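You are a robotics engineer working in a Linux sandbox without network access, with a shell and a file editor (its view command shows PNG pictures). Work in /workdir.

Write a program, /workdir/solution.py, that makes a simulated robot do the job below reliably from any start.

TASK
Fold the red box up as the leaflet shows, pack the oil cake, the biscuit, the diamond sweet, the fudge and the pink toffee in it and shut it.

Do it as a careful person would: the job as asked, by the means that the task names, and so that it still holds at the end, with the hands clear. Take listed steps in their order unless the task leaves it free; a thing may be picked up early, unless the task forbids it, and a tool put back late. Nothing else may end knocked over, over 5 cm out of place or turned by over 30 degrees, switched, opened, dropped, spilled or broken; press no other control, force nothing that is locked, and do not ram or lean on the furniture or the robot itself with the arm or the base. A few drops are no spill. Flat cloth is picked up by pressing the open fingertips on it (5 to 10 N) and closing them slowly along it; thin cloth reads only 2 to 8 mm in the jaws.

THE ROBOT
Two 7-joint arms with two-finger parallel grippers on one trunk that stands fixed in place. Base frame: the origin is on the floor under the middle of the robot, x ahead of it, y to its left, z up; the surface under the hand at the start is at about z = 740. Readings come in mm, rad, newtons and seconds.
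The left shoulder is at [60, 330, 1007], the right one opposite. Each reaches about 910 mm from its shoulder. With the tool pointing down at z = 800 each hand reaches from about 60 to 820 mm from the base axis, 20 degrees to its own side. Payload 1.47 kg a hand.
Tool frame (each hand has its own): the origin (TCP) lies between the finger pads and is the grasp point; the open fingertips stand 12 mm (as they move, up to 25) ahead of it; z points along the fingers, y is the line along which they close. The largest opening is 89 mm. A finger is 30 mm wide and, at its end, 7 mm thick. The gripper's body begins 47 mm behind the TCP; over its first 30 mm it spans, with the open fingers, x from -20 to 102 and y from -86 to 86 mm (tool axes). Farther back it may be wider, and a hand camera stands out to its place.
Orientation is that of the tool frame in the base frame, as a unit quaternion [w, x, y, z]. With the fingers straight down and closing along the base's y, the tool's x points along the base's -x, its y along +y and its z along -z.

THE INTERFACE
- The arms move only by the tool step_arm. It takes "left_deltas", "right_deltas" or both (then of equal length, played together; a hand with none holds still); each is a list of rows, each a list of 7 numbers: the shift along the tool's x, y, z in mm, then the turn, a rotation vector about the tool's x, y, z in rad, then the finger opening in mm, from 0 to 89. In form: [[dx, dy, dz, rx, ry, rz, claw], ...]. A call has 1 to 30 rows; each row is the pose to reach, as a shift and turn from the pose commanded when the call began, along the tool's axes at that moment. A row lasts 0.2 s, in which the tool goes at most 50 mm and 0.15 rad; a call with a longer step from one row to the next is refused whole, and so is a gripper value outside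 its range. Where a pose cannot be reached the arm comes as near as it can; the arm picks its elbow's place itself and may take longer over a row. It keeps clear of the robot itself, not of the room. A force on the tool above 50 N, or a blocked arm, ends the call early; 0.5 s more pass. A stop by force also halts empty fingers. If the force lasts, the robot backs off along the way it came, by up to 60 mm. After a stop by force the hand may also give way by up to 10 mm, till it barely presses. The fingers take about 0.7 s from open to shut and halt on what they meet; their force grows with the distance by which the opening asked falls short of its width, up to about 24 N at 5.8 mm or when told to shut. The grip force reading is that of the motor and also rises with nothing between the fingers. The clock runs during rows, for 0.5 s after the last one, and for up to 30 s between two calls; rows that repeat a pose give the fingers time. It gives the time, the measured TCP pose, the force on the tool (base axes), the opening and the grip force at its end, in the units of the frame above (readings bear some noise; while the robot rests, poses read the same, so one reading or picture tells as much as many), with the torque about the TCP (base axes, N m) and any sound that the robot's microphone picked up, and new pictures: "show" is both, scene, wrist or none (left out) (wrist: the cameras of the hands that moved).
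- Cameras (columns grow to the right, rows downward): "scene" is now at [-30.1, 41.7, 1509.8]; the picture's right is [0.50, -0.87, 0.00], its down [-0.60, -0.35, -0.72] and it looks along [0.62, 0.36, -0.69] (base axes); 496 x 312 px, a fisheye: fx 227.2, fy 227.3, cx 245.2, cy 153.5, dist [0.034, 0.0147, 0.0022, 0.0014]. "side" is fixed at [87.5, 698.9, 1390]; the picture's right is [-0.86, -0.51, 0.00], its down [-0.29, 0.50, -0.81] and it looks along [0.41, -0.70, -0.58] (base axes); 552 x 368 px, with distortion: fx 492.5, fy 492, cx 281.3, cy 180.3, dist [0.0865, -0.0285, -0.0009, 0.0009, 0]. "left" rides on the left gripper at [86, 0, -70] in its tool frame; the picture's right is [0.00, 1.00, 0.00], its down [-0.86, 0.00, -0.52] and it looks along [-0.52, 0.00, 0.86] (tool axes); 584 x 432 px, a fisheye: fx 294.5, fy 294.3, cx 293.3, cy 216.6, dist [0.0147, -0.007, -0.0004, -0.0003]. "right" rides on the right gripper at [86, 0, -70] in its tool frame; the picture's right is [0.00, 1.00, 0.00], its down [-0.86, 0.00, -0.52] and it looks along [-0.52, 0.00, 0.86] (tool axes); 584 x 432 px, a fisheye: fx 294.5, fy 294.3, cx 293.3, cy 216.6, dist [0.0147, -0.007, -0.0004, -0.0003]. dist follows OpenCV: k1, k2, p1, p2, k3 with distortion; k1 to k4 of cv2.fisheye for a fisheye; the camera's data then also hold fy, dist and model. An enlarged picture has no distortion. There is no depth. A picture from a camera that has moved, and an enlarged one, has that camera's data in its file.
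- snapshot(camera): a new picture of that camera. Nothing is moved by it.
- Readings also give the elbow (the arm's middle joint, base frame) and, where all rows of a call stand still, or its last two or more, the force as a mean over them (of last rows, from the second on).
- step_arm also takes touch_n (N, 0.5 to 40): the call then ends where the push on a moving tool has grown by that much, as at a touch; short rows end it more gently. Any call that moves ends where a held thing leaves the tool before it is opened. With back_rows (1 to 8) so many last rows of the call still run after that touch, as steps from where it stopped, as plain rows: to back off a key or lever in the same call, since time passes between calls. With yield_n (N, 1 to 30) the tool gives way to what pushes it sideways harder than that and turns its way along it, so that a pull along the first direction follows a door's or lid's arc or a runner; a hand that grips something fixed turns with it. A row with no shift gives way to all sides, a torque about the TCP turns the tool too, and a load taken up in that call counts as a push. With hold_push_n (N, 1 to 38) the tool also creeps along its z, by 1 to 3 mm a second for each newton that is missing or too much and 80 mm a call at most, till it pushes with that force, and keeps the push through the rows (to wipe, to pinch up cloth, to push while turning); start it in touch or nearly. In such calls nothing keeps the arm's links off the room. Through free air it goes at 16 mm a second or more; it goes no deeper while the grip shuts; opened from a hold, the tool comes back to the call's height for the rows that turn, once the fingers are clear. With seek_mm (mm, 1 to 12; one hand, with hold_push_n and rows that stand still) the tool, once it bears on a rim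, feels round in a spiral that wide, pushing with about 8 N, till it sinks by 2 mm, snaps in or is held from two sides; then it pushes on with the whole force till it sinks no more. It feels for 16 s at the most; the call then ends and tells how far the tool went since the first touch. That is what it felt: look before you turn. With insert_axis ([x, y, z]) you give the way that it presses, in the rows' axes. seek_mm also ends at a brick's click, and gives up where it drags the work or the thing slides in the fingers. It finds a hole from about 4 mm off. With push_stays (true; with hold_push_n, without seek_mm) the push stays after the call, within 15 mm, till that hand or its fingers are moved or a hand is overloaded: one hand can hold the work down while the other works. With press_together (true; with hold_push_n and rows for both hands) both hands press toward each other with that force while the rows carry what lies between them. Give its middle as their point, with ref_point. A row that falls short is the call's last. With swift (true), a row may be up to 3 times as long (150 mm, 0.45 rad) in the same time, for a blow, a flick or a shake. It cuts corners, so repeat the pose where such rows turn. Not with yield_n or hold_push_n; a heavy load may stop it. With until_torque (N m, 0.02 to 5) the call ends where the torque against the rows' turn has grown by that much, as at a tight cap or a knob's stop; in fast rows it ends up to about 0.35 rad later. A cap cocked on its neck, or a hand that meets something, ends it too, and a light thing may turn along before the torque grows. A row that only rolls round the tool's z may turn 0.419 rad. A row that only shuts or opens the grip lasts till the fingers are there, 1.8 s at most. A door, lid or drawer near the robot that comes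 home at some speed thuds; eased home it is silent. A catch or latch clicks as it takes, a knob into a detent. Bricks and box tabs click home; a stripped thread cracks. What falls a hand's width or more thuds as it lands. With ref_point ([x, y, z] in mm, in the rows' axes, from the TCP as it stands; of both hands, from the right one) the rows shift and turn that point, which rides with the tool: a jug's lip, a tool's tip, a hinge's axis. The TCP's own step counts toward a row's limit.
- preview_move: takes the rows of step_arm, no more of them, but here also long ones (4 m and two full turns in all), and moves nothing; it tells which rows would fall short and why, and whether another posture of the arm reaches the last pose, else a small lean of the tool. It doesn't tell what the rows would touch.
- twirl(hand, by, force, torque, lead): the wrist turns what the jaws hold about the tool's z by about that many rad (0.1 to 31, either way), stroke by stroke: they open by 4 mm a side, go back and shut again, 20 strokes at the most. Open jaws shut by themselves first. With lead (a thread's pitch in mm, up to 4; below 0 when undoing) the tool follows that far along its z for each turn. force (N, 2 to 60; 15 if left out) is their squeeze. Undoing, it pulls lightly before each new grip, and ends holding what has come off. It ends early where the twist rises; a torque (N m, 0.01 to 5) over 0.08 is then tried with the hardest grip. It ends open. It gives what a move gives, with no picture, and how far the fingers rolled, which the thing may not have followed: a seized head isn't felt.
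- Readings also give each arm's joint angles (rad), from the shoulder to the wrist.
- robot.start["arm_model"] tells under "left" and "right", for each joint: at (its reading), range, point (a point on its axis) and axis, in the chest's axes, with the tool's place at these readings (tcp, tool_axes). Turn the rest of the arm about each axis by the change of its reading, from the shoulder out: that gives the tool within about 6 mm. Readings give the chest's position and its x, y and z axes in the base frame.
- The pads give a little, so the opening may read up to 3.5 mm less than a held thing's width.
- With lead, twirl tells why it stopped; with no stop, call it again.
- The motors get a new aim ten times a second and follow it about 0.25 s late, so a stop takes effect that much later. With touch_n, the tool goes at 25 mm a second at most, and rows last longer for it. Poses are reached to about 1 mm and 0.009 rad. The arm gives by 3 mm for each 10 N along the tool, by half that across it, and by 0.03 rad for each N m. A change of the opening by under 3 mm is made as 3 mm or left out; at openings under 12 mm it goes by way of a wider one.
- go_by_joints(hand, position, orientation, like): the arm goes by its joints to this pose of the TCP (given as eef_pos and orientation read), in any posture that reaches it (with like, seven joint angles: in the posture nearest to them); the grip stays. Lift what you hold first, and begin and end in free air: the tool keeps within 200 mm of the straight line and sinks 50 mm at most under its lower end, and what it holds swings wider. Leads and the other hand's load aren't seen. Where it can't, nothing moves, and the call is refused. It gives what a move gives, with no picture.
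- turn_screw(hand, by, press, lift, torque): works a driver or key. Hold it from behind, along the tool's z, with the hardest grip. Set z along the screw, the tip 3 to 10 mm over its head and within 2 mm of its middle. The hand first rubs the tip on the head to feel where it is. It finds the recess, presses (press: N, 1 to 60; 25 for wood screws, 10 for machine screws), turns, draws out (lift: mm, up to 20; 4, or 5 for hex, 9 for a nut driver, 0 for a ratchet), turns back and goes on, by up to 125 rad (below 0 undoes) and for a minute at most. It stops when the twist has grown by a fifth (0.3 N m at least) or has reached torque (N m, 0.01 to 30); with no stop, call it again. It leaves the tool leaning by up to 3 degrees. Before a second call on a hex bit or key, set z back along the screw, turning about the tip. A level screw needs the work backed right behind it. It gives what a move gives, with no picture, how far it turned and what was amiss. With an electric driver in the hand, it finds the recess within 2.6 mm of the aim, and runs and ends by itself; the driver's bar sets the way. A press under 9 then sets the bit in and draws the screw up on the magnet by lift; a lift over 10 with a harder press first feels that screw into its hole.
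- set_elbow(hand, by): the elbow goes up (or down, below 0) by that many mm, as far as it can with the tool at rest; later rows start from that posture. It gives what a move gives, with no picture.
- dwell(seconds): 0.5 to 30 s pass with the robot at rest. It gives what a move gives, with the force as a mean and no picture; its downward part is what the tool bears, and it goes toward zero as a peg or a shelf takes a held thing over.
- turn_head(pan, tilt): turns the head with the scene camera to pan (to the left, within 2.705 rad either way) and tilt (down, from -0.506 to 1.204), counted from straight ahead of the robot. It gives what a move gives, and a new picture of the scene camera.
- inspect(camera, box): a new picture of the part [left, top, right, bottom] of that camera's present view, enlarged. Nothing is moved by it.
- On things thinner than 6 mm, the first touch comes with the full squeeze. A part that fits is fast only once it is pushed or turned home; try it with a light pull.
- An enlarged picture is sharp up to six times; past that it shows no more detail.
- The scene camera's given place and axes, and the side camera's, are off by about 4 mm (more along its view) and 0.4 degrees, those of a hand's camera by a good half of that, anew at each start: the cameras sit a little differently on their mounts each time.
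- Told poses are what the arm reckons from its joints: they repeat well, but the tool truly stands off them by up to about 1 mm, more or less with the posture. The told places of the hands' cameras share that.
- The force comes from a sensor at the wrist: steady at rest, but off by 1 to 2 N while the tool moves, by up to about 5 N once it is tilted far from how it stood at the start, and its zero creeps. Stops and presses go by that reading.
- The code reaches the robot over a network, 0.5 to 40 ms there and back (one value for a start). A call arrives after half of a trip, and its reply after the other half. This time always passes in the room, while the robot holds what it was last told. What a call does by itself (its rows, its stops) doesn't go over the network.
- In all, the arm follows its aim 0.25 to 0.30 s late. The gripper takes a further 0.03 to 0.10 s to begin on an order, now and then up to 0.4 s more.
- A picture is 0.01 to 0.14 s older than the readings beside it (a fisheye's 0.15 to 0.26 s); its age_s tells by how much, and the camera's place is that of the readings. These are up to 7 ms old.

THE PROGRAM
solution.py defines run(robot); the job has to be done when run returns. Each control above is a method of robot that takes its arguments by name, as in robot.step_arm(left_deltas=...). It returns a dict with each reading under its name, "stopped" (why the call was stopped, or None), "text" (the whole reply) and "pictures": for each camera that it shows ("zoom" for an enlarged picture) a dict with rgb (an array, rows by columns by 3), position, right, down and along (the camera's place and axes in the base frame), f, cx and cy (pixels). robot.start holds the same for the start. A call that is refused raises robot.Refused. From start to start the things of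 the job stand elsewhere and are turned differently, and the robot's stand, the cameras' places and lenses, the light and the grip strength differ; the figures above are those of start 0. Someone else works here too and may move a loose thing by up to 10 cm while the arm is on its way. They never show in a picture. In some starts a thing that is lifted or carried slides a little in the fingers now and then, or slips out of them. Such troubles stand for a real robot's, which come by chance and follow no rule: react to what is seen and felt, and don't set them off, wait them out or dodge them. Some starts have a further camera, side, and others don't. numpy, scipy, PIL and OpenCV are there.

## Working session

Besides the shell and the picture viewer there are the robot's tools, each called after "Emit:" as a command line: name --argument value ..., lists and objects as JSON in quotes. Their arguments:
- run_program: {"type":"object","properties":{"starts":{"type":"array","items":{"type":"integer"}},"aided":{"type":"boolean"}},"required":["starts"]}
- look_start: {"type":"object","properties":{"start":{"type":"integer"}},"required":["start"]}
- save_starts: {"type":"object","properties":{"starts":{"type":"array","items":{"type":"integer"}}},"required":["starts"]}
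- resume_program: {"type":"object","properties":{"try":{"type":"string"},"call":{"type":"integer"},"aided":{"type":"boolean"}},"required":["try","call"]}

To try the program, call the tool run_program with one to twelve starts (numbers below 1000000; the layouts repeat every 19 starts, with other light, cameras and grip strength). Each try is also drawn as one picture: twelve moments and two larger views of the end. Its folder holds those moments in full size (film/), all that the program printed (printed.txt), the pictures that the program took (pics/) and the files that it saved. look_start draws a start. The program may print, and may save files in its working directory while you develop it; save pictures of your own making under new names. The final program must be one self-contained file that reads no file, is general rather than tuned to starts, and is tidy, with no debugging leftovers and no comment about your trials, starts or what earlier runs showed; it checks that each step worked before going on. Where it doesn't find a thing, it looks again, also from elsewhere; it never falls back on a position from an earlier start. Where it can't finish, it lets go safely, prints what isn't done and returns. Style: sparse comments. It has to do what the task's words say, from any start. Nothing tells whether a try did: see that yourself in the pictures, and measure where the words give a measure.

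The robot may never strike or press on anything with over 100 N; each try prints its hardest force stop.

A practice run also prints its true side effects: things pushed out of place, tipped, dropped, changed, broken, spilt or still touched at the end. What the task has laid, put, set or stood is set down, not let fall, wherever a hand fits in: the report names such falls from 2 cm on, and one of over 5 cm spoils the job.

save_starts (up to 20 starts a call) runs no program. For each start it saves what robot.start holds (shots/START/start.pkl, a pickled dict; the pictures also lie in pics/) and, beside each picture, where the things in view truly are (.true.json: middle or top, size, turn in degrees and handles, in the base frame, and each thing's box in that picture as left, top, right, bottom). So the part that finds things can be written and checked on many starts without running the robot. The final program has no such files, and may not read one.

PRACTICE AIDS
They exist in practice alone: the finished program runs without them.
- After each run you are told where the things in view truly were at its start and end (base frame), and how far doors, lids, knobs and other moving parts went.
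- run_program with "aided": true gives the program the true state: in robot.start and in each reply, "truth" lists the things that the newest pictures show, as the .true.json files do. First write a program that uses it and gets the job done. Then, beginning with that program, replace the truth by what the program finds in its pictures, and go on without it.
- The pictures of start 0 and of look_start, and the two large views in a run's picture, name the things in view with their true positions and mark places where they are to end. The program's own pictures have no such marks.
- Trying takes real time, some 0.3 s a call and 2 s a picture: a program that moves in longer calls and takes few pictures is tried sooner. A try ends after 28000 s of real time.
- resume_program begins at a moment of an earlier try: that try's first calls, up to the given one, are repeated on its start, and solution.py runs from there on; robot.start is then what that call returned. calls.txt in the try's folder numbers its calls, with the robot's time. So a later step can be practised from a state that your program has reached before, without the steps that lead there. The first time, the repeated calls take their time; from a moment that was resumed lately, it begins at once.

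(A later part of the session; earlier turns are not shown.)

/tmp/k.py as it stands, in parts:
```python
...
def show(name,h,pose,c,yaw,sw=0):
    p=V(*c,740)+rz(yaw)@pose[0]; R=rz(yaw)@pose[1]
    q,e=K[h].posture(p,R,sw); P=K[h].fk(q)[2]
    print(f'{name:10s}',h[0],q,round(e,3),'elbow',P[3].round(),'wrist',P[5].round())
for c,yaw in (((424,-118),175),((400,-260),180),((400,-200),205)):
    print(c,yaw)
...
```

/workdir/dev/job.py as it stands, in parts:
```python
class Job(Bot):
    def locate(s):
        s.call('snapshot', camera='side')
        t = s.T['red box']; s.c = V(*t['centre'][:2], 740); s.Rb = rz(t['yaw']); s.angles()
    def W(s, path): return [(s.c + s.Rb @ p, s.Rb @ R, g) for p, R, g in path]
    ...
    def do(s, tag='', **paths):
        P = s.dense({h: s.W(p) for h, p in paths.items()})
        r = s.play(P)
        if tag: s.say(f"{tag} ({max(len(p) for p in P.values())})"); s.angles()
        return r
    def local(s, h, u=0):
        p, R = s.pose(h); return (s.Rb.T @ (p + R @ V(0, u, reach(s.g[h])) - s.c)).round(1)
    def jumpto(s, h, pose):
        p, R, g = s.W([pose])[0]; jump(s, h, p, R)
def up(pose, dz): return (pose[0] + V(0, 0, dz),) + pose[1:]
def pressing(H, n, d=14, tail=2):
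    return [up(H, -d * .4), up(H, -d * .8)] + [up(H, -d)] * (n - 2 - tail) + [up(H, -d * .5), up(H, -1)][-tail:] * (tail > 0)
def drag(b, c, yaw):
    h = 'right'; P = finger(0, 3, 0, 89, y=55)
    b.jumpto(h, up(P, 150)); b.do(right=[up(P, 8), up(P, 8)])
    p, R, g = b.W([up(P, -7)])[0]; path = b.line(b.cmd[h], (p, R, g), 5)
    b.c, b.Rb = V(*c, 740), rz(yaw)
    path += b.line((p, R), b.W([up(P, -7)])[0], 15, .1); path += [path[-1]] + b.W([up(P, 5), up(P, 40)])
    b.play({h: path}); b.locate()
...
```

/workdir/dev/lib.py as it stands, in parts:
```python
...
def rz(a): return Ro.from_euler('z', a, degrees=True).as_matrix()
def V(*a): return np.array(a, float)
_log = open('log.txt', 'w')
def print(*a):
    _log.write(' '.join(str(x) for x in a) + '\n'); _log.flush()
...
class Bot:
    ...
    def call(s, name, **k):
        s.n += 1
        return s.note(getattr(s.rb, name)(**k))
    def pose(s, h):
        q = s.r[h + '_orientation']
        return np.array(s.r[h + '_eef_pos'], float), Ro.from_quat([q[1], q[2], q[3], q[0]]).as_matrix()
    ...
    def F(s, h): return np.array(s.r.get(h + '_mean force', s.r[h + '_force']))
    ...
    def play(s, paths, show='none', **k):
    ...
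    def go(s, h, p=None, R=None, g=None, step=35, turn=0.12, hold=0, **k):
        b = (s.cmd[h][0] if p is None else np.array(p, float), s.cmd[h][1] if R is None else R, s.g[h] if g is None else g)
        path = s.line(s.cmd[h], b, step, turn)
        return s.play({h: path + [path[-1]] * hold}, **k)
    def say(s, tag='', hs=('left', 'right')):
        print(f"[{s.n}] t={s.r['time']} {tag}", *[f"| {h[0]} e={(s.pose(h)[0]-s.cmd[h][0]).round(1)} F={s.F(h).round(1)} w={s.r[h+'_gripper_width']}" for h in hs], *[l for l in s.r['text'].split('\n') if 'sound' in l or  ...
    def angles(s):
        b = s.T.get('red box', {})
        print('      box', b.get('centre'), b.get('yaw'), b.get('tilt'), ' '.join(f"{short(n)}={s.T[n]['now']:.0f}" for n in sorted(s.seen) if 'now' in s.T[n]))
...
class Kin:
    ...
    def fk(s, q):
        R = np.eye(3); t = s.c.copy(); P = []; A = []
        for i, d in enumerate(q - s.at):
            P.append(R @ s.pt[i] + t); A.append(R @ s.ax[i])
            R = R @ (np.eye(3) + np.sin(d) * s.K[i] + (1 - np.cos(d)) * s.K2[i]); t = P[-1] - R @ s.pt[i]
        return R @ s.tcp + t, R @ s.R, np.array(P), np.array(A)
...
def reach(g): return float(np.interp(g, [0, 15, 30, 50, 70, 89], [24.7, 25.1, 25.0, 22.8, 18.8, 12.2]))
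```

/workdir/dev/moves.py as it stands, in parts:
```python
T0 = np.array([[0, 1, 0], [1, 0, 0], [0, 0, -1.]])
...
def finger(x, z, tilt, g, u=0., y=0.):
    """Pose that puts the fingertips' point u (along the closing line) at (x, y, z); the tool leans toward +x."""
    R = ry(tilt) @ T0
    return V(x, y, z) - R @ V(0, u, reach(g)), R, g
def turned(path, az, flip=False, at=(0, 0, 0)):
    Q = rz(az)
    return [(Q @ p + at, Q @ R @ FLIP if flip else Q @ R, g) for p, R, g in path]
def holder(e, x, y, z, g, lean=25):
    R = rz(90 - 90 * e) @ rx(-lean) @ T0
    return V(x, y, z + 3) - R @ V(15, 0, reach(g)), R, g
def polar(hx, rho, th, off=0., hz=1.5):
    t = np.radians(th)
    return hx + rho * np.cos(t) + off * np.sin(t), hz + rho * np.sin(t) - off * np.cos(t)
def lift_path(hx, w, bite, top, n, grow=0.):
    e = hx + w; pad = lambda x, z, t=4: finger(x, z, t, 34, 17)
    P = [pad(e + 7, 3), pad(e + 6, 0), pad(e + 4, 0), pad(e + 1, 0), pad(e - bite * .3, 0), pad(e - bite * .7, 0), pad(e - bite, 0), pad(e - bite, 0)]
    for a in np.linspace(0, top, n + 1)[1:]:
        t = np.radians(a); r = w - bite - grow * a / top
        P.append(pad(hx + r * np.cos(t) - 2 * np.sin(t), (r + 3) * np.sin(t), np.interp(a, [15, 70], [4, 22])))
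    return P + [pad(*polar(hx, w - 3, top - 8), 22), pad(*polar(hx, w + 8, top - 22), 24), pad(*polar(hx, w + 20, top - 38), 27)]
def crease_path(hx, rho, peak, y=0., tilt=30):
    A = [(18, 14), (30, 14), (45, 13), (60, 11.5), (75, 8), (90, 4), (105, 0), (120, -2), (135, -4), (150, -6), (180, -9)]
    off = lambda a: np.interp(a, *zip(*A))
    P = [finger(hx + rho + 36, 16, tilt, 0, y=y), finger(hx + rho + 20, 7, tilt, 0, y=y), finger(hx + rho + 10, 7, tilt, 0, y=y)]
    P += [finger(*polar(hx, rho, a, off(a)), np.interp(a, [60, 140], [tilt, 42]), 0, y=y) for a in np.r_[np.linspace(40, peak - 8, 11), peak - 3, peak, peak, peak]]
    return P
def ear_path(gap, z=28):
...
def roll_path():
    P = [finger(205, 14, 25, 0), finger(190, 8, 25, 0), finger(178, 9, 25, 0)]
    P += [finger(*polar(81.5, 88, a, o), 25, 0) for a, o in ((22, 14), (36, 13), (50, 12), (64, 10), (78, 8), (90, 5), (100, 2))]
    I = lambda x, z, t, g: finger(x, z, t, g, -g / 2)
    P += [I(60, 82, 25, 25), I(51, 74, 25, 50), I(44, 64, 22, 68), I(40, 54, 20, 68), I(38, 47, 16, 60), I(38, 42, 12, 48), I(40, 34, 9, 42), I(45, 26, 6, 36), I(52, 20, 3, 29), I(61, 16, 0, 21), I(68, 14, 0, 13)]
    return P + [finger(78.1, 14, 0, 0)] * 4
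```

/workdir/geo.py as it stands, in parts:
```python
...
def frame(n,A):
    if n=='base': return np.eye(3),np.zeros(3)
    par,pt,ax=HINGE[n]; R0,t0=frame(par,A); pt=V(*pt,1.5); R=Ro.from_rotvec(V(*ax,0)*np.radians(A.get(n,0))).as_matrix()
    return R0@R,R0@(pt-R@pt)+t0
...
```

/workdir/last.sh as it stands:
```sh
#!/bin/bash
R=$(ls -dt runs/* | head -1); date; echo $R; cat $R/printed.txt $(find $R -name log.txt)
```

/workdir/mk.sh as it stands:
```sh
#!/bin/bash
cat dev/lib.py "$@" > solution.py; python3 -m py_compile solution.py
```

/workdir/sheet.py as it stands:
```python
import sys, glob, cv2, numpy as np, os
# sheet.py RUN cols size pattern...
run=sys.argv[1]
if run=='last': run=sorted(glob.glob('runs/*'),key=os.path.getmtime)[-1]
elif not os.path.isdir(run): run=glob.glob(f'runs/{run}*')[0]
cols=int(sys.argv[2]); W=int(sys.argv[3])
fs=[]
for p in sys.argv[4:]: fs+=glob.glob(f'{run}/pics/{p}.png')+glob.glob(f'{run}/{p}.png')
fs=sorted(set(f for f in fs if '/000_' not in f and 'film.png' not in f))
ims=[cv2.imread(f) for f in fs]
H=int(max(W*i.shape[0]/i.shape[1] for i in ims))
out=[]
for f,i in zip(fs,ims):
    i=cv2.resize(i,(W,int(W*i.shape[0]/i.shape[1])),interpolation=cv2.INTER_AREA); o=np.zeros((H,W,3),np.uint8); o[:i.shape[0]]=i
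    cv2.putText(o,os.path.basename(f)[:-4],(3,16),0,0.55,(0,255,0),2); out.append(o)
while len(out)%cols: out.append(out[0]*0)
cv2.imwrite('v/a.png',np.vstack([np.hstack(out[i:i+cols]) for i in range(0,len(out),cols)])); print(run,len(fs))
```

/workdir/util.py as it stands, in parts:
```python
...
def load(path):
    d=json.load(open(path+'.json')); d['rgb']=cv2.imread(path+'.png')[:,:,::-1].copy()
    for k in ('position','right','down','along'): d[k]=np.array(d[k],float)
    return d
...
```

```bash
cd /workdir && python3 - <<'EOF'
s=open('/tmp/k.py').read()
s=s[:s.index('for c,yaw in')]+'''
for c,yaw in (((440,-80),180),((500,-260),180),((500,-200),205),((520,-128),165)):
    print(c,yaw)
    for fl in (False,True):
        T=lambda P: turned(P,0,fl)
        show('lift','left',T(lift_path(81.5,50,8,70,14))[0],c,yaw)
        show('crease0','left',T(crease_path(81.5,36,160))[0],c,yaw)
        show('crease1','left',T(crease_path(81.5,36,160))[-1],c,yaw)
    show('holdR','right',holder(1,-18,0,0,0),c,yaw)
'''
open('/tmp/k2.py','w').write(s)
EOF
python3 /tmp/k2.py
```

```text
[[-3.05 -2.02 -3.05 -0.05 -3.05 -1.66 -3.05]
 [ 3.05  2.06  3.05  3.16  3.05  3.11  3.05]]
(440, -80) 180
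lift       l [ 1.04  0.36 -0.02  2.22 -0.11  0.52 -0.45] 0.0 elbow [ 137.  199. 1263.] wrist [ 266.  -12. 1013.]
crease0    l [ 1.33  0.29 -0.11  2.35 -1.01  0.55  0.55] 0.0 elbow [  97.  202. 1273.] wrist [ 185.  -15. 1011.]
crease1    l [ 1.2   0.45 -0.14  2.2  -1.41  0.59  0.77] 0.0 elbow [ 129.  171. 1249.] wrist [253. -26. 985.]
lift       l [ 1.04  0.36 -0.02  2.22 -0.11  0.52  2.69] 0.0 elbow [ 137.  199. 1263.] wrist [ 266.  -12. 1013.]
crease0    l [ 1.33  0.29 -0.11  2.35 -1.01  0.55 -2.6 ] 0.0 elbow [  97.  202. 1273.] wrist [ 185.  -15. 1011.]
crease1    l [ 1.51  0.49 -0.47  2.21 -1.28  0.45 -2.41] 0.0 elbow [  94.  152. 1243.] wrist [251. -23. 983.]
holdR      r [0.37 0.31 0.12 2.34 0.91 0.44 1.23] 0.0 elbow [ 187. -274. 1271.] wrist [ 386. -158. 1006.]
(500, -260) 180
lift       l [ 1.11  0.9  -0.02  1.29 -0.06  0.92 -0.44] 0.0 elbow [ 178.   96. 1148.] wrist [ 327. -191. 1013.]
crease0    l [ 1.36  0.77 -0.13  1.58 -0.63  0.74  0.17] 0.0 elbow [ 116.   95. 1181.] wrist [ 222. -185.  997.]
crease1    l [ 1.29  0.93 -0.2   1.42 -0.86  0.7   0.27] 0.0 elbow [ 144.   78. 1142.] wrist [ 288. -187.  963.]
lift       l [ 1.11  0.9  -0.02  1.29 -0.06  0.92  2.7 ] 0.0 elbow [ 178.   96. 1149.] wrist [ 327. -191. 1013.]
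crease0    l [ 1.36  0.77 -0.13  1.58 -0.63  0.74 -2.98] 0.0 elbow [ 116.   95. 1181.] wrist [ 222. -185.  997.]
crease1    l [ 1.29  0.93 -0.2   1.42 -0.86  0.7  -2.87] 0.0 elbow [ 143.   78. 1142.] wrist [ 288. -187.  963.]
holdR      r [-0.07  0.35  0.09  2.25  0.69  0.66  1.01] 0.0 elbow [ 209. -336. 1264.] wrist [ 454. -324. 1013.]
(500, -200) 205
lift       l [ 1.09  0.92 -0.02  1.25 -0.07  0.97 -0.02] 0.0 elbow [ 183.   96. 1144.] wrist [ 339. -191. 1015.]
crease0    l [ 1.34  0.98 -0.1   1.16 -0.48  1.13  0.38] 0.0 elbow [ 127.   65. 1126.] wrist [ 230. -248. 1005.]
crease1    l [ 1.27  1.03 -0.15  1.19 -0.69  1.09  0.44] 0.0 elbow [ 150.   67. 1113.] wrist [ 287. -223.  970.]
lift       l [ 1.09  0.92 -0.02  1.25 -0.07  0.97  3.12] 0.0 elbow [ 183.   96. 1144.] wrist [ 339. -191. 1015.]
crease0    l [ 1.34  0.98 -0.1   1.16 -0.48  1.13 -2.76] 0.0 elbow [ 127.   65. 1126.] wrist [ 230. -248. 1005.]
crease1    l [ 1.27  1.03 -0.15  1.19 -0.69  1.09 -2.71] 0.0 elbow [ 150.   67. 1113.] wrist [ 287. -223.  970.]
holdR      r [0.08 0.43 0.07 2.09 0.54 0.83 0.87] 0.0 elbow [ 230. -313. 1251.] wrist [ 488. -268. 1016.]
(520, -128) 165
lift       l [ 0.92  0.51 -0.01  1.99 -0.06  0.59 -0.87] 0.0 elbow [ 175.  181. 1238.] wrist [ 341.  -29. 1011.]
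crease0    l [ 1.12  0.36 -0.16  2.28 -1.23  0.3   0.3 ] 0.0 elbow [ 134.  197. 1263.] wrist [ 278.   12. 1002.]
crease1    l [ 1.    0.58 -0.14  1.99 -1.68  0.34  0.65] 0.0 elbow [ 175.  162. 1224.] wrist [350. -20. 980.]
lift       l [ 0.92  0.51 -0.01  1.99 -0.06  0.59  2.27] 0.0 elbow [ 175.  181. 1238.] wrist [ 341.  -29. 1011.]
crease0    l [ 1.12  0.36 -0.16  2.28 -1.23  0.3  -2.84] 0.0 elbow [ 133.  197. 1263.] wrist [ 278.   12. 1002.]
crease1    l [ 1.74  0.86 -0.77  2.16  0.42 -0.15  2.19] 0.0 elbow [  53.   80. 1169.] wrist [268. -15. 908.]
holdR      r [0.2  0.4  0.14 2.21 0.84 0.42 1.39] 0.0 elbow [ 218. -290. 1256.] wrist [ 442. -199. 1001.]
```

```bash
cd /workdir && python3 - <<'EOF'
s=open('dev/job.py').read()
s=s[:s.index('def drag(')]+'''def park(b, left=None, right=None):
    """Both hands high and apart; left and right are the azimuths of their cameras in the box frame."""
    P = {}
    for h, az, y in (('left', left, -150), ('right', right, 150)):
        p, R = b.cmd[h]; p = b.Rb.T @ (p - b.c); R = b.Rb.T @ R
        now = np.degrees(np.arctan2(R[1, 0], R[0, 0])); now = (now - 30) % 360 + 30 if h == 'left' else now
        az = now if az is None else az
        P[h] = [(V(p[0], p[1] + np.sign(y) * 20, max(p[2], 110)), R, b.g[h]), (V(0, y, 140), rz(now - 90) @ T0, b.g[h])]
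        P[h] += [(V(0, y, 140), rz(a - 90) @ T0, b.g[h]) for a in np.linspace(now, az, 4)[1:]]
    b.do(**P)
def side(b, sx, peak=160):
    w, h = ('left', 'right') if sx > 0 else ('right', 'left')
    H = holder(sx, -20 * sx, 0, 0, 0); T = lambda P: turned(P, 90 - 90 * sx, sx < 0)
    L = T(lift_path(81.5, 50, 8, 70, 14)); C = T(crease_path(81.5, 36, peak, -15))
    b.do(**{h: [up(H, 60), up(H, 4)], w: [up(L[0], 90), up(L[0], 10)]})
    b.do('lift', **{w: L, h: pressing(H, len(L))})
    if b.T['red box ' + ('right' if sx > 0 else 'left') + ' side']['now'] < 20: raise SystemExit
    b.do('crease', **{w: C, h: pressing(H, len(C), tail=0)}); print(b.local(w))
    b.do('off', **{w: T([finger(*polar(81.5, 40, a, 12), 35, 0, y=-15) for a in (140, 115, 90, 75)] + [finger(125, 90, 20, 0)]), h: [up(H, 3), up(H, 30)]})
def ear(b, sx, e, gap=20):
    w, h = ('right', 'left') if e > 0 else ('left', 'right'); H = holder(-e, -20 * sx, -30 * e, 0, 50)
    M = np.diag([sx, e, 1.]); P = [(M @ p, R, g) for p, R, g in ear_path(gap)]
    b.do(**{w: [up(P[0], 25), P[0]], h: [up(H, 70 if b.cmd[h][0][2] > 800 else 6), up(H, 4)]})
    b.do('ear', **{w: P[1:-3], h: pressing(H, len(P) - 4, 11, tail=0)})
    b.do('off', **{w: P[-3:] + [up(P[-1], 20)], h: [up(H, 0), up(H, 6)]})
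def front(b):
    H = holder(1, 0, 35, 0, 50); T = lambda P: turned(P, -90, True)
    L = T(lift_path(81.5, 104.5, 4.5, 60, 12, 5)); C = T(roll_path())
    b.do(right=[up(H, 70), up(H, 4)], left=[up(L[0], 90), up(L[0], 10)])
    b.do('lift', left=L, right=pressing(H, len(L), 11))
    if b.T['red box front wall']['now'] < 5: raise SystemExit
    b.do('roll', left=C[:10], right=pressing(H, 10, 11, tail=0))
    b.do('roll', left=C[10:15], right=pressing(H, 5, 11, tail=0))
    b.do('roll', left=C[15:], right=pressing(H, len(C) - 15, 11, tail=0))
    b.do('off', left=T([finger(70, 16, 0, 40)] * 2 + [finger(70, 90, 0, 40)]), right=[up(H, 3), up(H, 70)])
'''
s=s.replace("        r = s.play(P)\n        if tag: s.say(f\"{tag} ({max(len(p) for p in P.values())})\"); s.angles()","        r = s.play(P)\n        if tag: s.say(f\"{tag} ({max(len(p) for p in P.values())})\"); s.angles()")
open('dev/job.py','w').write(s)
EOF
cat > dev/e10.py <<'EOF'
def run(robot):
    b = Job(robot); b.locate()
    b.jumpto('right', finger(0, 190, 0, 0, y=170)); b.jumpto('left', finger(0, 190, 0, 0, y=-170))
    side(b, 1); park(b, left=270); b.locate()
    side(b, -1); park(b); b.locate()
    for sx in (-1, 1): ear(b, sx, 1)
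    park(b, left=90); b.locate()
    for sx in (-1, 1): ear(b, sx, -1)
    park(b, left=180); b.locate()
    front(b); park(b); b.locate()
EOF
./mk.sh dev/moves.py dev/job.py dev/e10.py
```

```text
(no output)
```

Emit:
run_program --starts '[14]' --aided true

```text
start 14: the program ran to its end; ended at 16 s after 5 calls; force stops 0; side effects: sweet box is still touched; picture: runs/021_start14/film.png
truly, at the start (base frame, mm): red box middle [522.0, -128.0, 741.0], turned 170.0 degrees; oil cake middle [601.0, 210.0, 762.0], turned 91.0 degrees; red box inside top [522.0, -130.0, 743.0], turned 170.0 degrees; biscuit middle [562.0, 137.0, 756.0], turned 91.0 degrees; diamond sweet middle [519.0, 208.0, 756.0], turned 99.0 degrees; fudge middle [480.0, 135.0, 758.0], turned 175.0 degrees; pink toffee middle [437.0, 206.0, 757.0], turned 84.0 degrees; red box right side middle [417.0, -110.0, 741.0], turned to -0.0 degrees (shut 90.0, open 0.0); red box front wall middle [541.0, -23.0, 741.0], turned to -0.0 degrees (shut 90.0, open 0.0); red box right front ear middle [436.0, -4.0, 741.0], turned to -0.0 degrees (shut 90.0, open 0.0); red box wall top middle [546.0, 5.0, 741.0], turned to -0.0 degrees (shut 90.0, open 0.0); red box back wall middle [503.0, -233.0, 741.0], turned to -0.0 degrees (shut 90.0, open 0.0); red box left side middle [627.0, -147.0, 741.0], turned to -0.0 degrees (shut 90.0, open 0.0); red box inner wall middle [550.0, 33.0, 741.0], turned to 0.0 degrees (shut 90.0, open 0.0); red box right back ear middle [399.0, -214.0, 741.0], turned to 0.0 degrees (shut 90.0, open 0.0); red box left front ear middle [646.0, -41.0, 741.0], turned to -0.0 degrees (shut 90.0, open 0.0)
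truly, at the end (base frame, mm): red box middle [524.0, -128.0, 741.0], turned 170.0 degrees; oil cake middle [601.0, 210.0, 762.0], turned 91.0 degrees; red box inside top [523.0, -129.0, 743.0], turned 170.0 degrees; biscuit middle [562.0, 137.0, 756.0], turned 91.0 degrees; diamond sweet middle [519.0, 208.0, 756.0], turned 99.0 degrees; fudge middle [480.0, 135.0, 758.0], turned 175.0 degrees; pink toffee middle [437.0, 206.0, 757.0], turned 84.0 degrees; red box right side middle [419.0, -109.0, 742.0], turned to 0.0 degrees (shut 90.0, open 0.0); red box left side middle [629.0, -146.0, 742.0], turned to 0.1 degrees (shut 90.0, open 0.0); red box front wall middle [542.0, -22.0, 742.0], turned to 0.0 degrees (shut 90.0, open 0.0); red box back wall middle [505.0, -233.0, 742.0], turned to 0.0 degrees (shut 90.0, open 0.0); red box right back ear middle [401.0, -214.0, 742.0], turned to 0.1 degrees (shut 90.0, open 0.0); red box right front ear middle [437.0, -4.0, 742.0], turned to 0.0 degrees (shut 90.0, open 0.0); red box wall top middle [547.0, 6.0, 742.0], turned to -0.0 degrees (shut 90.0, open 0.0); red box left front ear middle [647.0, -40.0, 742.0], turned to 0.0 degrees (shut 90.0, open 0.0); red box left back ear middle [610.0, -251.0, 742.0], turned to 0.1 degrees (shut 90.0, open 0.0)
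truly, parts that move: red box right side turns from 90 (shut) to 0 (open) degrees: -0 at the start, -0 to -0 on the way, 0 at the end; red box front wall turns from 90 (shut) to 0 (open) degrees: -0 at the start, -0 to -0 on the way, 0 at the end; red box right front ear turns from 90 (shut) to 0 (open) degrees: -0 at the start, -0 to -0 on the way, 0 at the end; red box wall top turns from 90 (shut) to 0 (open) degrees: -0 at the start, -0 to -0 on the way, -0 at the end; red box back wall turns from 90 (shut) to 0 (open) degrees: -0 at the start, -0 to -0 on the way, 0 at the end; red box left side turns from 90 (shut) to 0 (open) degrees: -0 at the start, -0 to 0.1 on the way, 0.1 at the end; red box inner wall turns from 90 (shut) to 0 (open) degrees: 0 at the start, 0 to 0 on the way, 0 at the end; red box right back ear turns from 90 (shut) to 0 (open) degrees: 0 at the start, 0 to 0.1 on the way, 0.1 at the end
```

```bash
cd /workdir && ./last.sh
```

```text
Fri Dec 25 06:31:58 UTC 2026
runs/021_start14
      box [522.0, -128.0, 741.0] 170.0 0 BW=-0 FW=-0 IW=0 LFE=-0 LS=-0 RBE=0 RFE=-0 RS=-0 WT=-0
jump right [ 0.08 -0.1  -0.    2.19  0.    1.05  1.83] 0.0 -> [0.035, -0.101, 0.044, 2.189, 0.003, 1.058, 1.819] 5.8 None
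jump left [ 0.53  0.35 -0.    1.63  0.    1.17 -1.21] 0.0 -> [0.529, 0.349, 0.005, 1.625, -0.002, 1.166, -1.211] 8.1 None
[5] t=15.9 lift (25) | l e=[-0.1  0.   0. ] F=[0.4 0.2 0.4] w=33.7 | r e=[ 1.6 -0.   0.8] F=[ 0.7 -0.1  0.8] w=0.0
      box [524.0, -128.0, 741.0] 170.0 0 BW=-0 FW=0 LBE=0 LFE=0 LS=0 RBE=0 RFE=0 RS=0 WT=-0
```

```bash
cd /workdir && python3 - <<'EOF'
s=open('dev/job.py').read()
s=s.replace("def side(b,",'''def feel(b, h, L, sink=1.2):
    """Finds the table under the path's first pose and returns the path at that height."""
    p, R, g = b.W([up(L[0], -8)])[0]
    b.go(h, p, R, g, step=3, touch_n=2)
    dz = b.pose(h)[0][2] - b.W([L[1]])[0][0][2]; print('table', h, round(dz, 1), b.F(h))
    return [up(P, dz - sink) for P in L]
def side(b,''')
s=s.replace("up(L[0], 90), up(L[0], 10)]})\n","up(L[0], 90), up(L[0], 4)]}); L = feel(b, w, L)\n")
s=s.replace("left=[up(L[0], 90), up(L[0], 10)])\n","left=[up(L[0], 90), up(L[0], 4)]); L = feel(b, 'left', L)\n")
open('dev/job.py','w').write(s)
s=open('dev/e10.py').read()
s=s.replace("    b.jumpto('right'","    if b.r['time'] < 1: b.jumpto('right'")
open('dev/e10.py','w').write(s)
EOF
./mk.sh dev/moves.py dev/job.py dev/e10.py
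```

```text
(no output)
```

Emit:
resume_program --try "021_start14" --call 3 --aided true

```text
start 14: the program ran to its end; ended at 18 s after 4 calls; force stops 0; side effects: sweet box is still touched; picture: runs/022_start14/film.png
truly, at the start (base frame, mm): red box middle [522.0, -128.0, 741.0], turned 170.0 degrees; oil cake middle [601.0, 210.0, 762.0], turned 91.0 degrees; red box inside top [522.0, -130.0, 743.0], turned 170.0 degrees; biscuit middle [562.0, 137.0, 756.0], turned 91.0 degrees; diamond sweet middle [519.0, 208.0, 756.0], turned 99.0 degrees; fudge middle [480.0, 135.0, 758.0], turned 175.0 degrees; pink toffee middle [437.0, 206.0, 757.0], turned 84.0 degrees; red box right side middle [417.0, -110.0, 741.0], turned to -0.0 degrees (shut 90.0, open 0.0); red box front wall middle [541.0, -23.0, 741.0], turned to -0.0 degrees (shut 90.0, open 0.0); red box right front ear middle [436.0, -4.0, 741.0], turned to -0.0 degrees (shut 90.0, open 0.0); red box wall top middle [546.0, 5.0, 741.0], turned to -0.0 degrees (shut 90.0, open 0.0); red box back wall middle [503.0, -233.0, 741.0], turned to -0.0 degrees (shut 90.0, open 0.0); red box left side middle [627.0, -147.0, 741.0], turned to -0.0 degrees (shut 90.0, open 0.0); red box inner wall middle [550.0, 33.0, 741.0], turned to 0.0 degrees (shut 90.0, open 0.0); red box right back ear middle [399.0, -214.0, 741.0], turned to 0.0 degrees (shut 90.0, open 0.0); red box left front ear middle [646.0, -41.0, 741.0], turned to -0.0 degrees (shut 90.0, open 0.0)
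truly, at the end (base frame, mm): red box middle [524.0, -128.0, 741.0], turned 170.0 degrees; oil cake middle [601.0, 210.0, 762.0], turned 91.0 degrees; red box inside top [524.0, -130.0, 743.0], turned 170.0 degrees; biscuit middle [562.0, 137.0, 756.0], turned 91.0 degrees; diamond sweet middle [519.0, 208.0, 756.0], turned 99.0 degrees; fudge middle [480.0, 135.0, 758.0], turned 175.0 degrees; pink toffee middle [437.0, 206.0, 757.0], turned 84.0 degrees; red box right side middle [419.0, -110.0, 742.0], turned to 0.0 degrees (shut 90.0, open 0.0); red box left side middle [630.0, -146.0, 742.0], turned to 0.0 degrees (shut 90.0, open 0.0); red box front wall middle [543.0, -23.0, 742.0], turned to 0.0 degrees (shut 90.0, open 0.0); red box back wall middle [506.0, -233.0, 741.0], turned to 0.0 degrees (shut 90.0, open 0.0); red box right back ear middle [401.0, -215.0, 742.0], turned to 0.0 degrees (shut 90.0, open 0.0); red box right front ear middle [438.0, -4.0, 742.0], turned to 0.0 degrees (shut 90.0, open 0.0); red box wall top middle [547.0, 5.0, 742.0], turned to -0.0 degrees (shut 90.0, open 0.0); red box left front ear middle [648.0, -40.0, 742.0], turned to 0.0 degrees (shut 90.0, open 0.0); red box left back ear middle [611.0, -251.0, 742.0], turned to 0.0 degrees (shut 90.0, open 0.0)
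truly, parts that move: red box right side turns from 90 (shut) to 0 (open) degrees: -0 at the start, -0 to -0 on the way, 0 at the end; red box front wall turns from 90 (shut) to 0 (open) degrees: -0 at the start, -0 to -0 on the way, 0 at the end; red box right front ear turns from 90 (shut) to 0 (open) degrees: -0 at the start, -0 to -0 on the way, 0 at the end; red box wall top turns from 90 (shut) to 0 (open) degrees: -0 at the start, -0 to -0 on the way, -0 at the end; red box back wall turns from 90 (shut) to 0 (open) degrees: -0 at the start, -0 to -0 on the way, 0 at the end; red box left side turns from 90 (shut) to 0 (open) degrees: -0 at the start, -0 to -0 on the way, 0 at the end; red box inner wall turns from 90 (shut) to 0 (open) degrees: 0 at the start, 0 to 0 on the way, 0 at the end; red box right back ear turns from 90 (shut) to 0 (open) degrees: 0 at the start, 0 to 0 on the way, 0 at the end
```

```bash
cd /workdir && ./last.sh
```

```text
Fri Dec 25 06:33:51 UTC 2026
runs/022_start14
      box [522.0, -128.0, 741.0] 170.0 0 BW=-0 FW=-0 IW=0 LFE=-0 LLW=0 L=0 RBE=0 RLW=0 WT=-0
table left 0.4 [ 0.3 -0.1  0.8]
[4] t=17.7 lift (25) | l e=[-0.7 -0.6 -0.5] F=[0.1 0.4 0.2] w=33.7 | r e=[2.4 0.2 0.8] F=[ 1.  -0.1  2.9] w=0.0
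      box [524.0, -128.0, 741.0] 170.0 0 BW=0 FW=0 LBE=0 LFE=0 LS=0 RBE=0 RFE=0 RS=0 WT=-0
```

```bash
cd /workdir && cat runs/022_start14/calls.txt | head; cat > dev/e13.py <<'EOF'
def run(robot):
    b = Job(robot); b.locate(); sx = 1; w, h = 'left', 'right'
    H = holder(sx, -20 * sx, 0, 0, 0); T = lambda P: turned(P, 90 - 90 * sx, sx < 0)
    L = T(lift_path(81.5, 50, 8, 70, 14))
    b.do(**{h: [up(H, 60), up(H, 4)], w: [up(L[0], 90), up(L[0], 4)]}); L = feel(b, w, L)
    for n in (4, 6, 8, 9, 11):
        b.do(f'n={n}', **{w: L[:n] + [L[n - 1]], h: pressing(H, n + 1, tail=0)}); print('   tip', b.local(w, 17), 'cmd', (L[n-1][0] + L[n-1][1] @ V(0, 17, reach(34))).round(1), 'hold', b.local(h), b.r['left_orientation'])
        if n == 8: b.call('snapshot', camera='left')
        b.do(**{w: [up(L[n - 1], 6), up(L[0], 6)], h: [up(H, 2)]})
        b.locate()
EOF
./mk.sh dev/moves.py dev/job.py dev/e13.py
```

```text
1 0.0 s snapshot
2 5.8 s go_by_joints
3 8.1 s go_by_joints
4 8.1 s snapshot
5 10.4 s step_arm
6 12.0 s step_arm
7 17.7 s step_arm
```

Emit:
resume_program --try "021_start14" --call 3 --aided true

```text
start 14: the program ran to its end; ended at 29 s after 19 calls; force stops 0; side effects: none; picture: runs/023_start14/film.png
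truly, at the start (base frame, mm): red box middle [522.0, -128.0, 741.0], turned 170.0 degrees; oil cake middle [601.0, 210.0, 762.0], turned 91.0 degrees; red box inside top [522.0, -130.0, 743.0], turned 170.0 degrees; biscuit middle [562.0, 137.0, 756.0], turned 91.0 degrees; diamond sweet middle [519.0, 208.0, 756.0], turned 99.0 degrees; fudge middle [480.0, 135.0, 758.0], turned 175.0 degrees; pink toffee middle [437.0, 206.0, 757.0], turned 84.0 degrees; red box right side middle [417.0, -110.0, 741.0], turned to -0.0 degrees (shut 90.0, open 0.0); red box front wall middle [541.0, -23.0, 741.0], turned to -0.0 degrees (shut 90.0, open 0.0); red box right front ear middle [436.0, -4.0, 741.0], turned to -0.0 degrees (shut 90.0, open 0.0); red box wall top middle [546.0, 5.0, 741.0], turned to -0.0 degrees (shut 90.0, open 0.0); red box back wall middle [503.0, -233.0, 741.0], turned to -0.0 degrees (shut 90.0, open 0.0); red box left side middle [627.0, -147.0, 741.0], turned to -0.0 degrees (shut 90.0, open 0.0); red box inner wall middle [550.0, 33.0, 741.0], turned to 0.0 degrees (shut 90.0, open 0.0); red box right back ear middle [399.0, -214.0, 741.0], turned to 0.0 degrees (shut 90.0, open 0.0); red box left front ear middle [646.0, -41.0, 741.0], turned to -0.0 degrees (shut 90.0, open 0.0)
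truly, at the end (base frame, mm): red box middle [542.0, -126.0, 741.0], turned 170.0 degrees; red box inside top [541.0, -128.0, 743.0], turned 170.0 degrees; diamond sweet middle [519.0, 208.0, 756.0], turned 99.0 degrees; fudge middle [480.0, 135.0, 758.0], turned 175.0 degrees; pink toffee middle [437.0, 206.0, 757.0], turned 84.0 degrees; red box right side middle [437.0, -108.0, 742.0], turned to 0.6 degrees (shut 90.0, open 0.0); red box left side middle [647.0, -144.0, 742.0], turned to 0.1 degrees (shut 90.0, open 0.0); red box front wall middle [560.0, -21.0, 742.0], turned to 0.0 degrees (shut 90.0, open 0.0); red box right back ear middle [418.0, -212.0, 742.0], turned to 0.1 degrees (shut 90.0, open 0.0); red box right front ear middle [455.0, -2.0, 742.0], turned to -0.0 degrees (shut 90.0, open 0.0); red box back wall middle [523.0, -231.0, 741.0], turned to 0.0 degrees (shut 90.0, open 0.0); red box wall top middle [565.0, 7.0, 742.0], turned to -0.0 degrees (shut 90.0, open 0.0); red box left front ear middle [665.0, -39.0, 742.0], turned to 0.0 degrees (shut 90.0, open 0.0); red box left back ear middle [628.0, -249.0, 742.0], turned to 0.1 degrees (shut 90.0, open 0.0); red box inner wall middle [570.0, 35.0, 742.0], turned to -0.0 degrees (shut 90.0, open 0.0); red box lid middle [506.0, -331.0, 741.0], turned to -0.0 degrees (shut 90.0, open 0.0)
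truly, parts that move: red box right side turns from 90 (shut) to 0 (open) degrees: -0 at the start, -0 to 1.5 on the way, 0.6 at the end; red box front wall turns from 90 (shut) to 0 (open) degrees: -0 at the start, -0 to -0 on the way, 0 at the end; red box right front ear turns from 90 (shut) to 0 (open) degrees: -0 at the start, -0 to -0 on the way, -0 at the end; red box wall top turns from 90 (shut) to 0 (open) degrees: -0 at the start, -0 to -0 on the way, -0 at the end; red box back wall turns from 90 (shut) to 0 (open) degrees: -0 at the start, -0 to 0.1 on the way, 0 at the end; red box left side turns from 90 (shut) to 0 (open) degrees: -0 at the start, -0 to 0.1 on the way, 0.1 at the end; red box inner wall turns from 90 (shut) to 0 (open) degrees: 0 at the start, 0 to 0 on the way, -0 at the end; red box right back ear turns from 90 (shut) to 0 (open) degrees: 0 at the start, 0 to 0.1 on the way, 0.1 at the end
```

```bash
cd /workdir && ./last.sh | grep -v 'box \['; python3 sheet.py last 1 800 '*left'
```

```text
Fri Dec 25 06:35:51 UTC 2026
runs/023_start14
table left 0.4 [ 0.3 -0.1  0.8]
[4] t=13.6 n=4 (5) | l e=[-0.3 -0.3  0.8] F=[-0.8  0.5  1.8] w=33.7 | r e=[ 3.6  0.5 13.3] F=[-7.9 -2.3 24.6] w=0.0
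   tip [132.8   0.4   0. ] cmd [132.5   0.   -0.8] hold [-23.7 -14.7   8.6] [0.022, -0.644, 0.764, -0.027]
[7] t=16.6 n=6 (7) | l e=[-2.2 -0.3  0.8] F=[-3.6  1.8  3.6] w=34.3 | r e=[ 3.9  0.5 13.1] F=[-6.9 -1.9 24.1] w=0.0
   tip [128.2   0.7   0.1] cmd [125.9   0.   -0.8] hold [-24.  -14.7   8.4] [0.021, -0.643, 0.765, -0.025]
[10] t=20.0 n=8 (9) | l e=[-2.9 -0.1  0.9] F=[-4.8  1.7  3.9] w=34.3 | r e=[ 5.4  0.9 13.2] F=[-5.1 -1.3 22.2] w=0.0
   tip [126.5   0.6   0.2] cmd [123.5   0.   -0.8] hold [-25.5 -15.4   8.5] [0.02, -0.642, 0.766, -0.024]
[14] t=23.6 n=9 (10) | l e=[-2.8 -0.1 -1.7] F=[-3.2  0.2 -0.7] w=34.3 | r e=[ 5.5  0.5 13.1] F=[-5.2 -1.5 22.2] w=0.0
   tip [126.1   0.6   1.5] cmd [123.2   0.    3.1] hold [-25.6 -15.    8.4] [0.02, -0.642, 0.766, -0.024]
[17] t=27.6 n=11 (12) | l e=[-0.4 -0.5  0.1] F=[0.  0.1 0.1] w=33.7 | r e=[ 5.3  1.  13.1] F=[-5.  -1.2 21.9] w=0.0
   tip [121.9   0.6  10.9] cmd [121.6   0.   10.9] hold [-25.4 -15.5   8.4] [0.021, -0.643, 0.765, -0.027]
runs/023_start14 1
```

View /workdir/v/a.png

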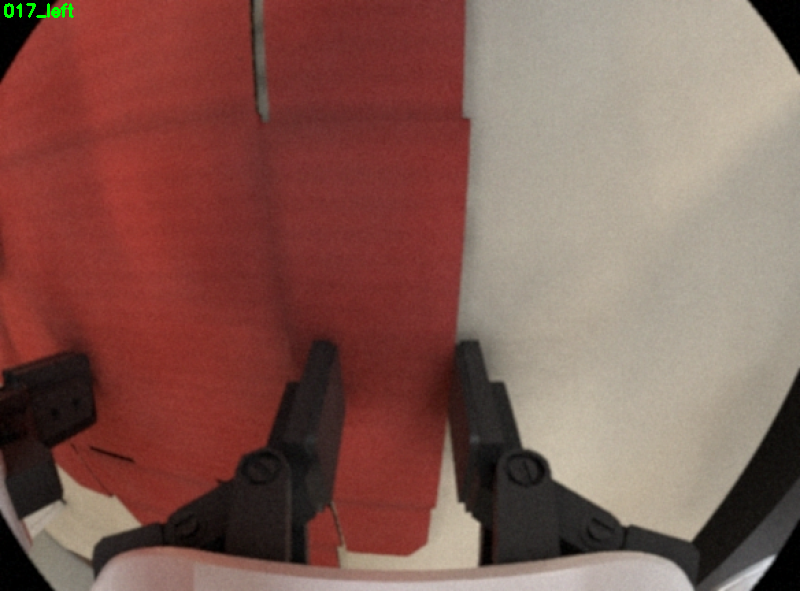

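```bash
cd /workdir && cat > dev/e14.py <<'EOF'
def run(robot):
    b = Job(robot); b.locate(); out = []
    def probe(h, H):
        b.do(**{h: [up(H, 60), up(H, 5), up(H, 5)]})
        p, R, g = b.W([H])[0]
        for d in ((0, 0, -8), (-4, 0, -13), (-4, 3, -13), (-1, -3, -13)):
            b.play({h: [(p + V(*d) * t, R, g) for t in (.5, 1, 1, 1, 1, 1)]})
            out.append(dict(h=h, q=np.array(b.r[h + '_joint angles']), F=b.F(h), M=np.array(b.r[h + '_wrist_torque']), cmd=b.cmd[h], pose=b.pose(h), g=g))
            b.say(str(d), [h]); b.play({h: [(p + V(0, 0, 3), R, g)] * 2})
        b.do(**{h: [up(H, 90)]})
    for H in (holder(1, 0, 0, 0, 0), holder(1, 70, 200, 0, 50), finger(-110, 3, 4, 0), finger(-45, 3, -35, 0), finger(100, 3, 0, 0, y=110)): probe('right', H)
    b.do(right=[finger(0, 190, 0, 0, y=220)])
    for H in (finger(110, 3, 4, 0), finger(45, 3, 35, 0), finger(-100, 3, 0, 0, y=-110)): probe('left', H)
    park(b, left=270)
    for H in (holder(-1, 0, 0, 0, 0), holder(-1, 60, 100, 0, 50)):
        b.do(right=[finger(0, 190, 0, 0, y=300)]); probe('left', H)
    pickle.dump(out, open('stiff.pkl', 'wb'))
EOF
./mk.sh dev/moves.py dev/job.py dev/e14.py
```

```text
(no output)
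```

Emit:
resume_program --try "021_start14" --call 3 --aided true

```text
start 14: the program ran to its end; ended at 168 s after 112 calls; force stops 0; side effects: none; picture: runs/024_start14/film.png
truly, at the start (base frame, mm): red box middle [522.0, -128.0, 741.0], turned 170.0 degrees; oil cake middle [601.0, 210.0, 762.0], turned 91.0 degrees; red box inside top [522.0, -130.0, 743.0], turned 170.0 degrees; biscuit middle [562.0, 137.0, 756.0], turned 91.0 degrees; diamond sweet middle [519.0, 208.0, 756.0], turned 99.0 degrees; fudge middle [480.0, 135.0, 758.0], turned 175.0 degrees; pink toffee middle [437.0, 206.0, 757.0], turned 84.0 degrees; red box right side middle [417.0, -110.0, 741.0], turned to -0.0 degrees (shut 90.0, open 0.0); red box front wall middle [541.0, -23.0, 741.0], turned to -0.0 degrees (shut 90.0, open 0.0); red box right front ear middle [436.0, -4.0, 741.0], turned to -0.0 degrees (shut 90.0, open 0.0); red box wall top middle [546.0, 5.0, 741.0], turned to -0.0 degrees (shut 90.0, open 0.0); red box back wall middle [503.0, -233.0, 741.0], turned to -0.0 degrees (shut 90.0, open 0.0); red box left side middle [627.0, -147.0, 741.0], turned to -0.0 degrees (shut 90.0, open 0.0); red box inner wall middle [550.0, 33.0, 741.0], turned to 0.0 degrees (shut 90.0, open 0.0); red box right back ear middle [399.0, -214.0, 741.0], turned to 0.0 degrees (shut 90.0, open 0.0); red box left front ear middle [646.0, -41.0, 741.0], turned to -0.0 degrees (shut 90.0, open 0.0)
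truly, at the end (base frame, mm): red box middle [532.0, -140.0, 741.0], turned 170.0 degrees; oil cake middle [601.0, 210.0, 762.0], turned 91.0 degrees; red box inside top [531.0, -142.0, 743.0], turned 170.0 degrees; biscuit middle [562.0, 137.0, 756.0], turned 91.0 degrees; diamond sweet middle [519.0, 208.0, 756.0], turned 99.0 degrees; fudge middle [480.0, 135.0, 758.0], turned 175.0 degrees; pink toffee middle [437.0, 206.0, 757.0], turned 84.0 degrees; red box right back ear middle [409.0, -227.0, 742.0], turned to 0.0 degrees (shut 90.0, open 0.0); red box back wall middle [514.0, -246.0, 741.0], turned to 0.0 degrees (shut 90.0, open 0.0); red box right side middle [426.0, -123.0, 742.0], turned to 0.0 degrees (shut 90.0, open 0.0); red box right lid wing middle [401.0, -333.0, 742.0], turned to 0.0 degrees (shut 90.0, open 0.0); red box lid middle [497.0, -346.0, 741.0], turned to -0.0 degrees (shut 90.0, open 0.0); red box lid flap middle [480.0, -441.0, 742.0], turned to 0.0 degrees (shut 90.0, open 0.0); red box left back ear middle [619.0, -263.0, 742.0], turned to 0.2 degrees (shut 90.0, open 0.0); red box left side middle [637.0, -158.0, 742.0], turned to 0.1 degrees (shut 90.0, open 0.0); red box right front ear middle [445.0, -17.0, 742.0], turned to 0.2 degrees (shut 90.0, open 0.0)
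truly, parts that move: red box right side turns from 90 (shut) to 0 (open) degrees: -0 at the start, -0.1 to 0.1 on the way, 0 at the end; red box front wall turns from 90 (shut) to 0 (open) degrees: -0 at the start, -0 to 0.1 on the way, 0.1 at the end; red box right front ear turns from 90 (shut) to 0 (open) degrees: -0 at the start, -0 to 0.2 on the way, 0.2 at the end; red box wall top turns from 90 (shut) to 0 (open) degrees: -0 at the start, -0 to -0 on the way, 0 at the end; red box back wall turns from 90 (shut) to 0 (open) degrees: -0 at the start, -0.2 to 0.1 on the way, 0 at the end; red box left side turns from 90 (shut) to 0 (open) degrees: -0 at the start, -0.1 to 0.1 on the way, 0.1 at the end; red box inner wall turns from 90 (shut) to 0 (open) degrees: 0 at the start, 0 to 0 on the way, 0 at the end; red box right back ear turns from 90 (shut) to 0 (open) degrees: 0 at the start, -0.1 to 0.2 on the way, 0 at the end
```

```bash
cd /workdir && ./last.sh | grep -i 'stop\|Error'; cat > /tmp/s.py <<'EOF'
import sys,pickle,os,glob; os.chdir('/tmp')
exec(open('/workdir/dev/lib.py').read().replace("def print(*a):","def _print(*a):"))
from scipy.optimize import nnls
st=pickle.load(open('/workdir/shots/14/start.pkl','rb')); K={h:Kin(st,h) for h in ('left','right')}
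data=pickle.load(open(sorted(glob.glob('/workdir/runs/*/stiff.pkl'))[-1],'rb'))
A=[];y=[];keep=[]
for d in data:
    e=d['pose'][0]-d['cmd'][0]
    if np.linalg.norm(e)<1: continue
    p,R,P,Ax=K[d['h']].fk(d['q']); Jv=np.cross(Ax,p-P).T; Jw=Ax.T
    tau=Jv.T@d['F']/1000+Jw.T@d['M']
    w=Ro.from_matrix(d['pose'][1]@d['cmd'][1].T).as_rotvec()
    A.append(np.vstack([Jv*tau,200*Jw*tau])); y.append(np.r_[e,200*w]); keep.append(d)
c,res=nnls(np.vstack(A),np.concatenate(y)); print('compliance mrad/Nm',c*1000,'rms',res/np.sqrt(6*len(y)))
for a,b,d in list(zip(A,y,keep))[::2]: print(d['h'][0],'F',d['F'].round(1),'e',b.round(1),'res',(b-a@c).round(1))
EOF
python3 /tmp/s.py
```

```text
compliance mrad/Nm [ 1.24  2.09  0.94  0.    1.12  3.98 46.42] rms 1.455584335078838
r F [-4.3 -1.1 13.9] e [ 3.1  0.5  7.3  0.1 -2.  -0.6] res [ 0.8 -0.6  1.6 -0.3 -0.  -0.6]
r F [-4.8 -4.8 22.4] e [ 5.4 -2.1 12.1 -0.2 -3.4 -0.9] res [-0.2 -1.5  2.4 -0.5  0.8 -0.1]
r F [-6.1  1.2 21.6] e [ 1.4  0.7  6.8 -0.3  0.3 -0.4] res [-0.6 -0.8  2.5 -1.1  1.2  0.7]
r F [-3.3 -0.8 28.5] e [ 3.7 -2.1 11.7 -0.6 -0.5 -0.6] res [-0.6 -2.   4.9 -0.7  2.8  0.2]
r F [-4.1 -1.3 11.9] e [ 0.9  1.   7.5  0.  -0.8 -0.2] res [-1.9  0.  -0.  -0.7  1.5 -0.4]
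r F [-3.7 -4.4 17.2] e [ 4.  -1.1 12.6 -0.4 -2.2 -0.2] res [-1.4 -0.3  1.2 -1.4  1.7  0.2]
r F [-4.8 -1.9 17.2] e [0.8 0.7 8.7 1.1 0.6 0.4] res [-0.5 -0.2 -1.4  0.6  1.8  0.2]
r F [-3.8 -7.4 24.6] e [ 4.1 -2.5 13.5  0.2 -1.1  0.1] res [ 0.4 -0.4 -1.   0.1  1.4  0.6]
r F [-5.  -1.  16.6] e [ 0.8  0.8  7.4  0.3 -0.3  0.1] res [-1.3  0.1  3.9 -0.2  1.5  0.1]
r F [-5.6 -8.2 27.9] e [ 3.9 -2.  12.  -0.4 -1.4 -0.8] res [-0.7 -1.3  5.8 -1.2  2.  -0.1]
l F [-2.4  3.6 11.6] e [ 0.8 -1.2  7.  -0.5 -0.2  0.3] res [-1.1  0.6  0.7  1.   1.3  0.3]
l F [-0.9  3.9 17.4] e [ 3.2 -2.9 12.1 -1.5 -1.5  0.3] res [-0.9  0.   1.6  1.5  1.3  0.3]
l F [-2.8  4.9 14.1] e [ 0.5 -0.8  8.6 -1.  -1.2  0.2] res [-2.2  0.9  0.9  1.  -0.1 -0.1]
l F [-0.8  3.5 18.9] e [ 3.4 -2.8 13.5 -2.1 -2.6  0.2] res [-0.4 -0.   2.2  1.4 -1.  -0.3]
l F [-2.1  1.6  9. ] e [ 1.3 -0.8  7.1 -0.1 -1.1  0.1] res [-1.1  0.5 -0.8  1.   0.9  0.3]
l F [-1.2  0.4 12.7] e [ 2.5 -2.4 12.1 -1.4 -2.7  0.1] res [-1.4  0.5 -0.   0.7  0.7  0.1]
l F [-2.1  2.5  8.9] e [ 1.1 -0.6  6.9  0.2 -1.2  0.9] res [-0.9  1.   0.   1.6  0.3  0.6]
l F [-1.1  1.4 13.8] e [ 3.4 -2.2 12.  -1.1 -2.2  0.9] res [-0.3  0.7  0.1  1.5  0.7  0.4]
l F [-2.1  3.2 10. ] e [ 0.9 -0.5  7.3 -0.9  0.3 -0.8] res [-0.8  1.8 -0.7  1.1  1.5 -1.4]
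l F [-0.2  1.9 13.2] e [ 3.3 -2.5 11.9 -1.7 -1.8 -0.1] res [-0.6  0.5 -0.1  1.3  0.6 -1.3]
```

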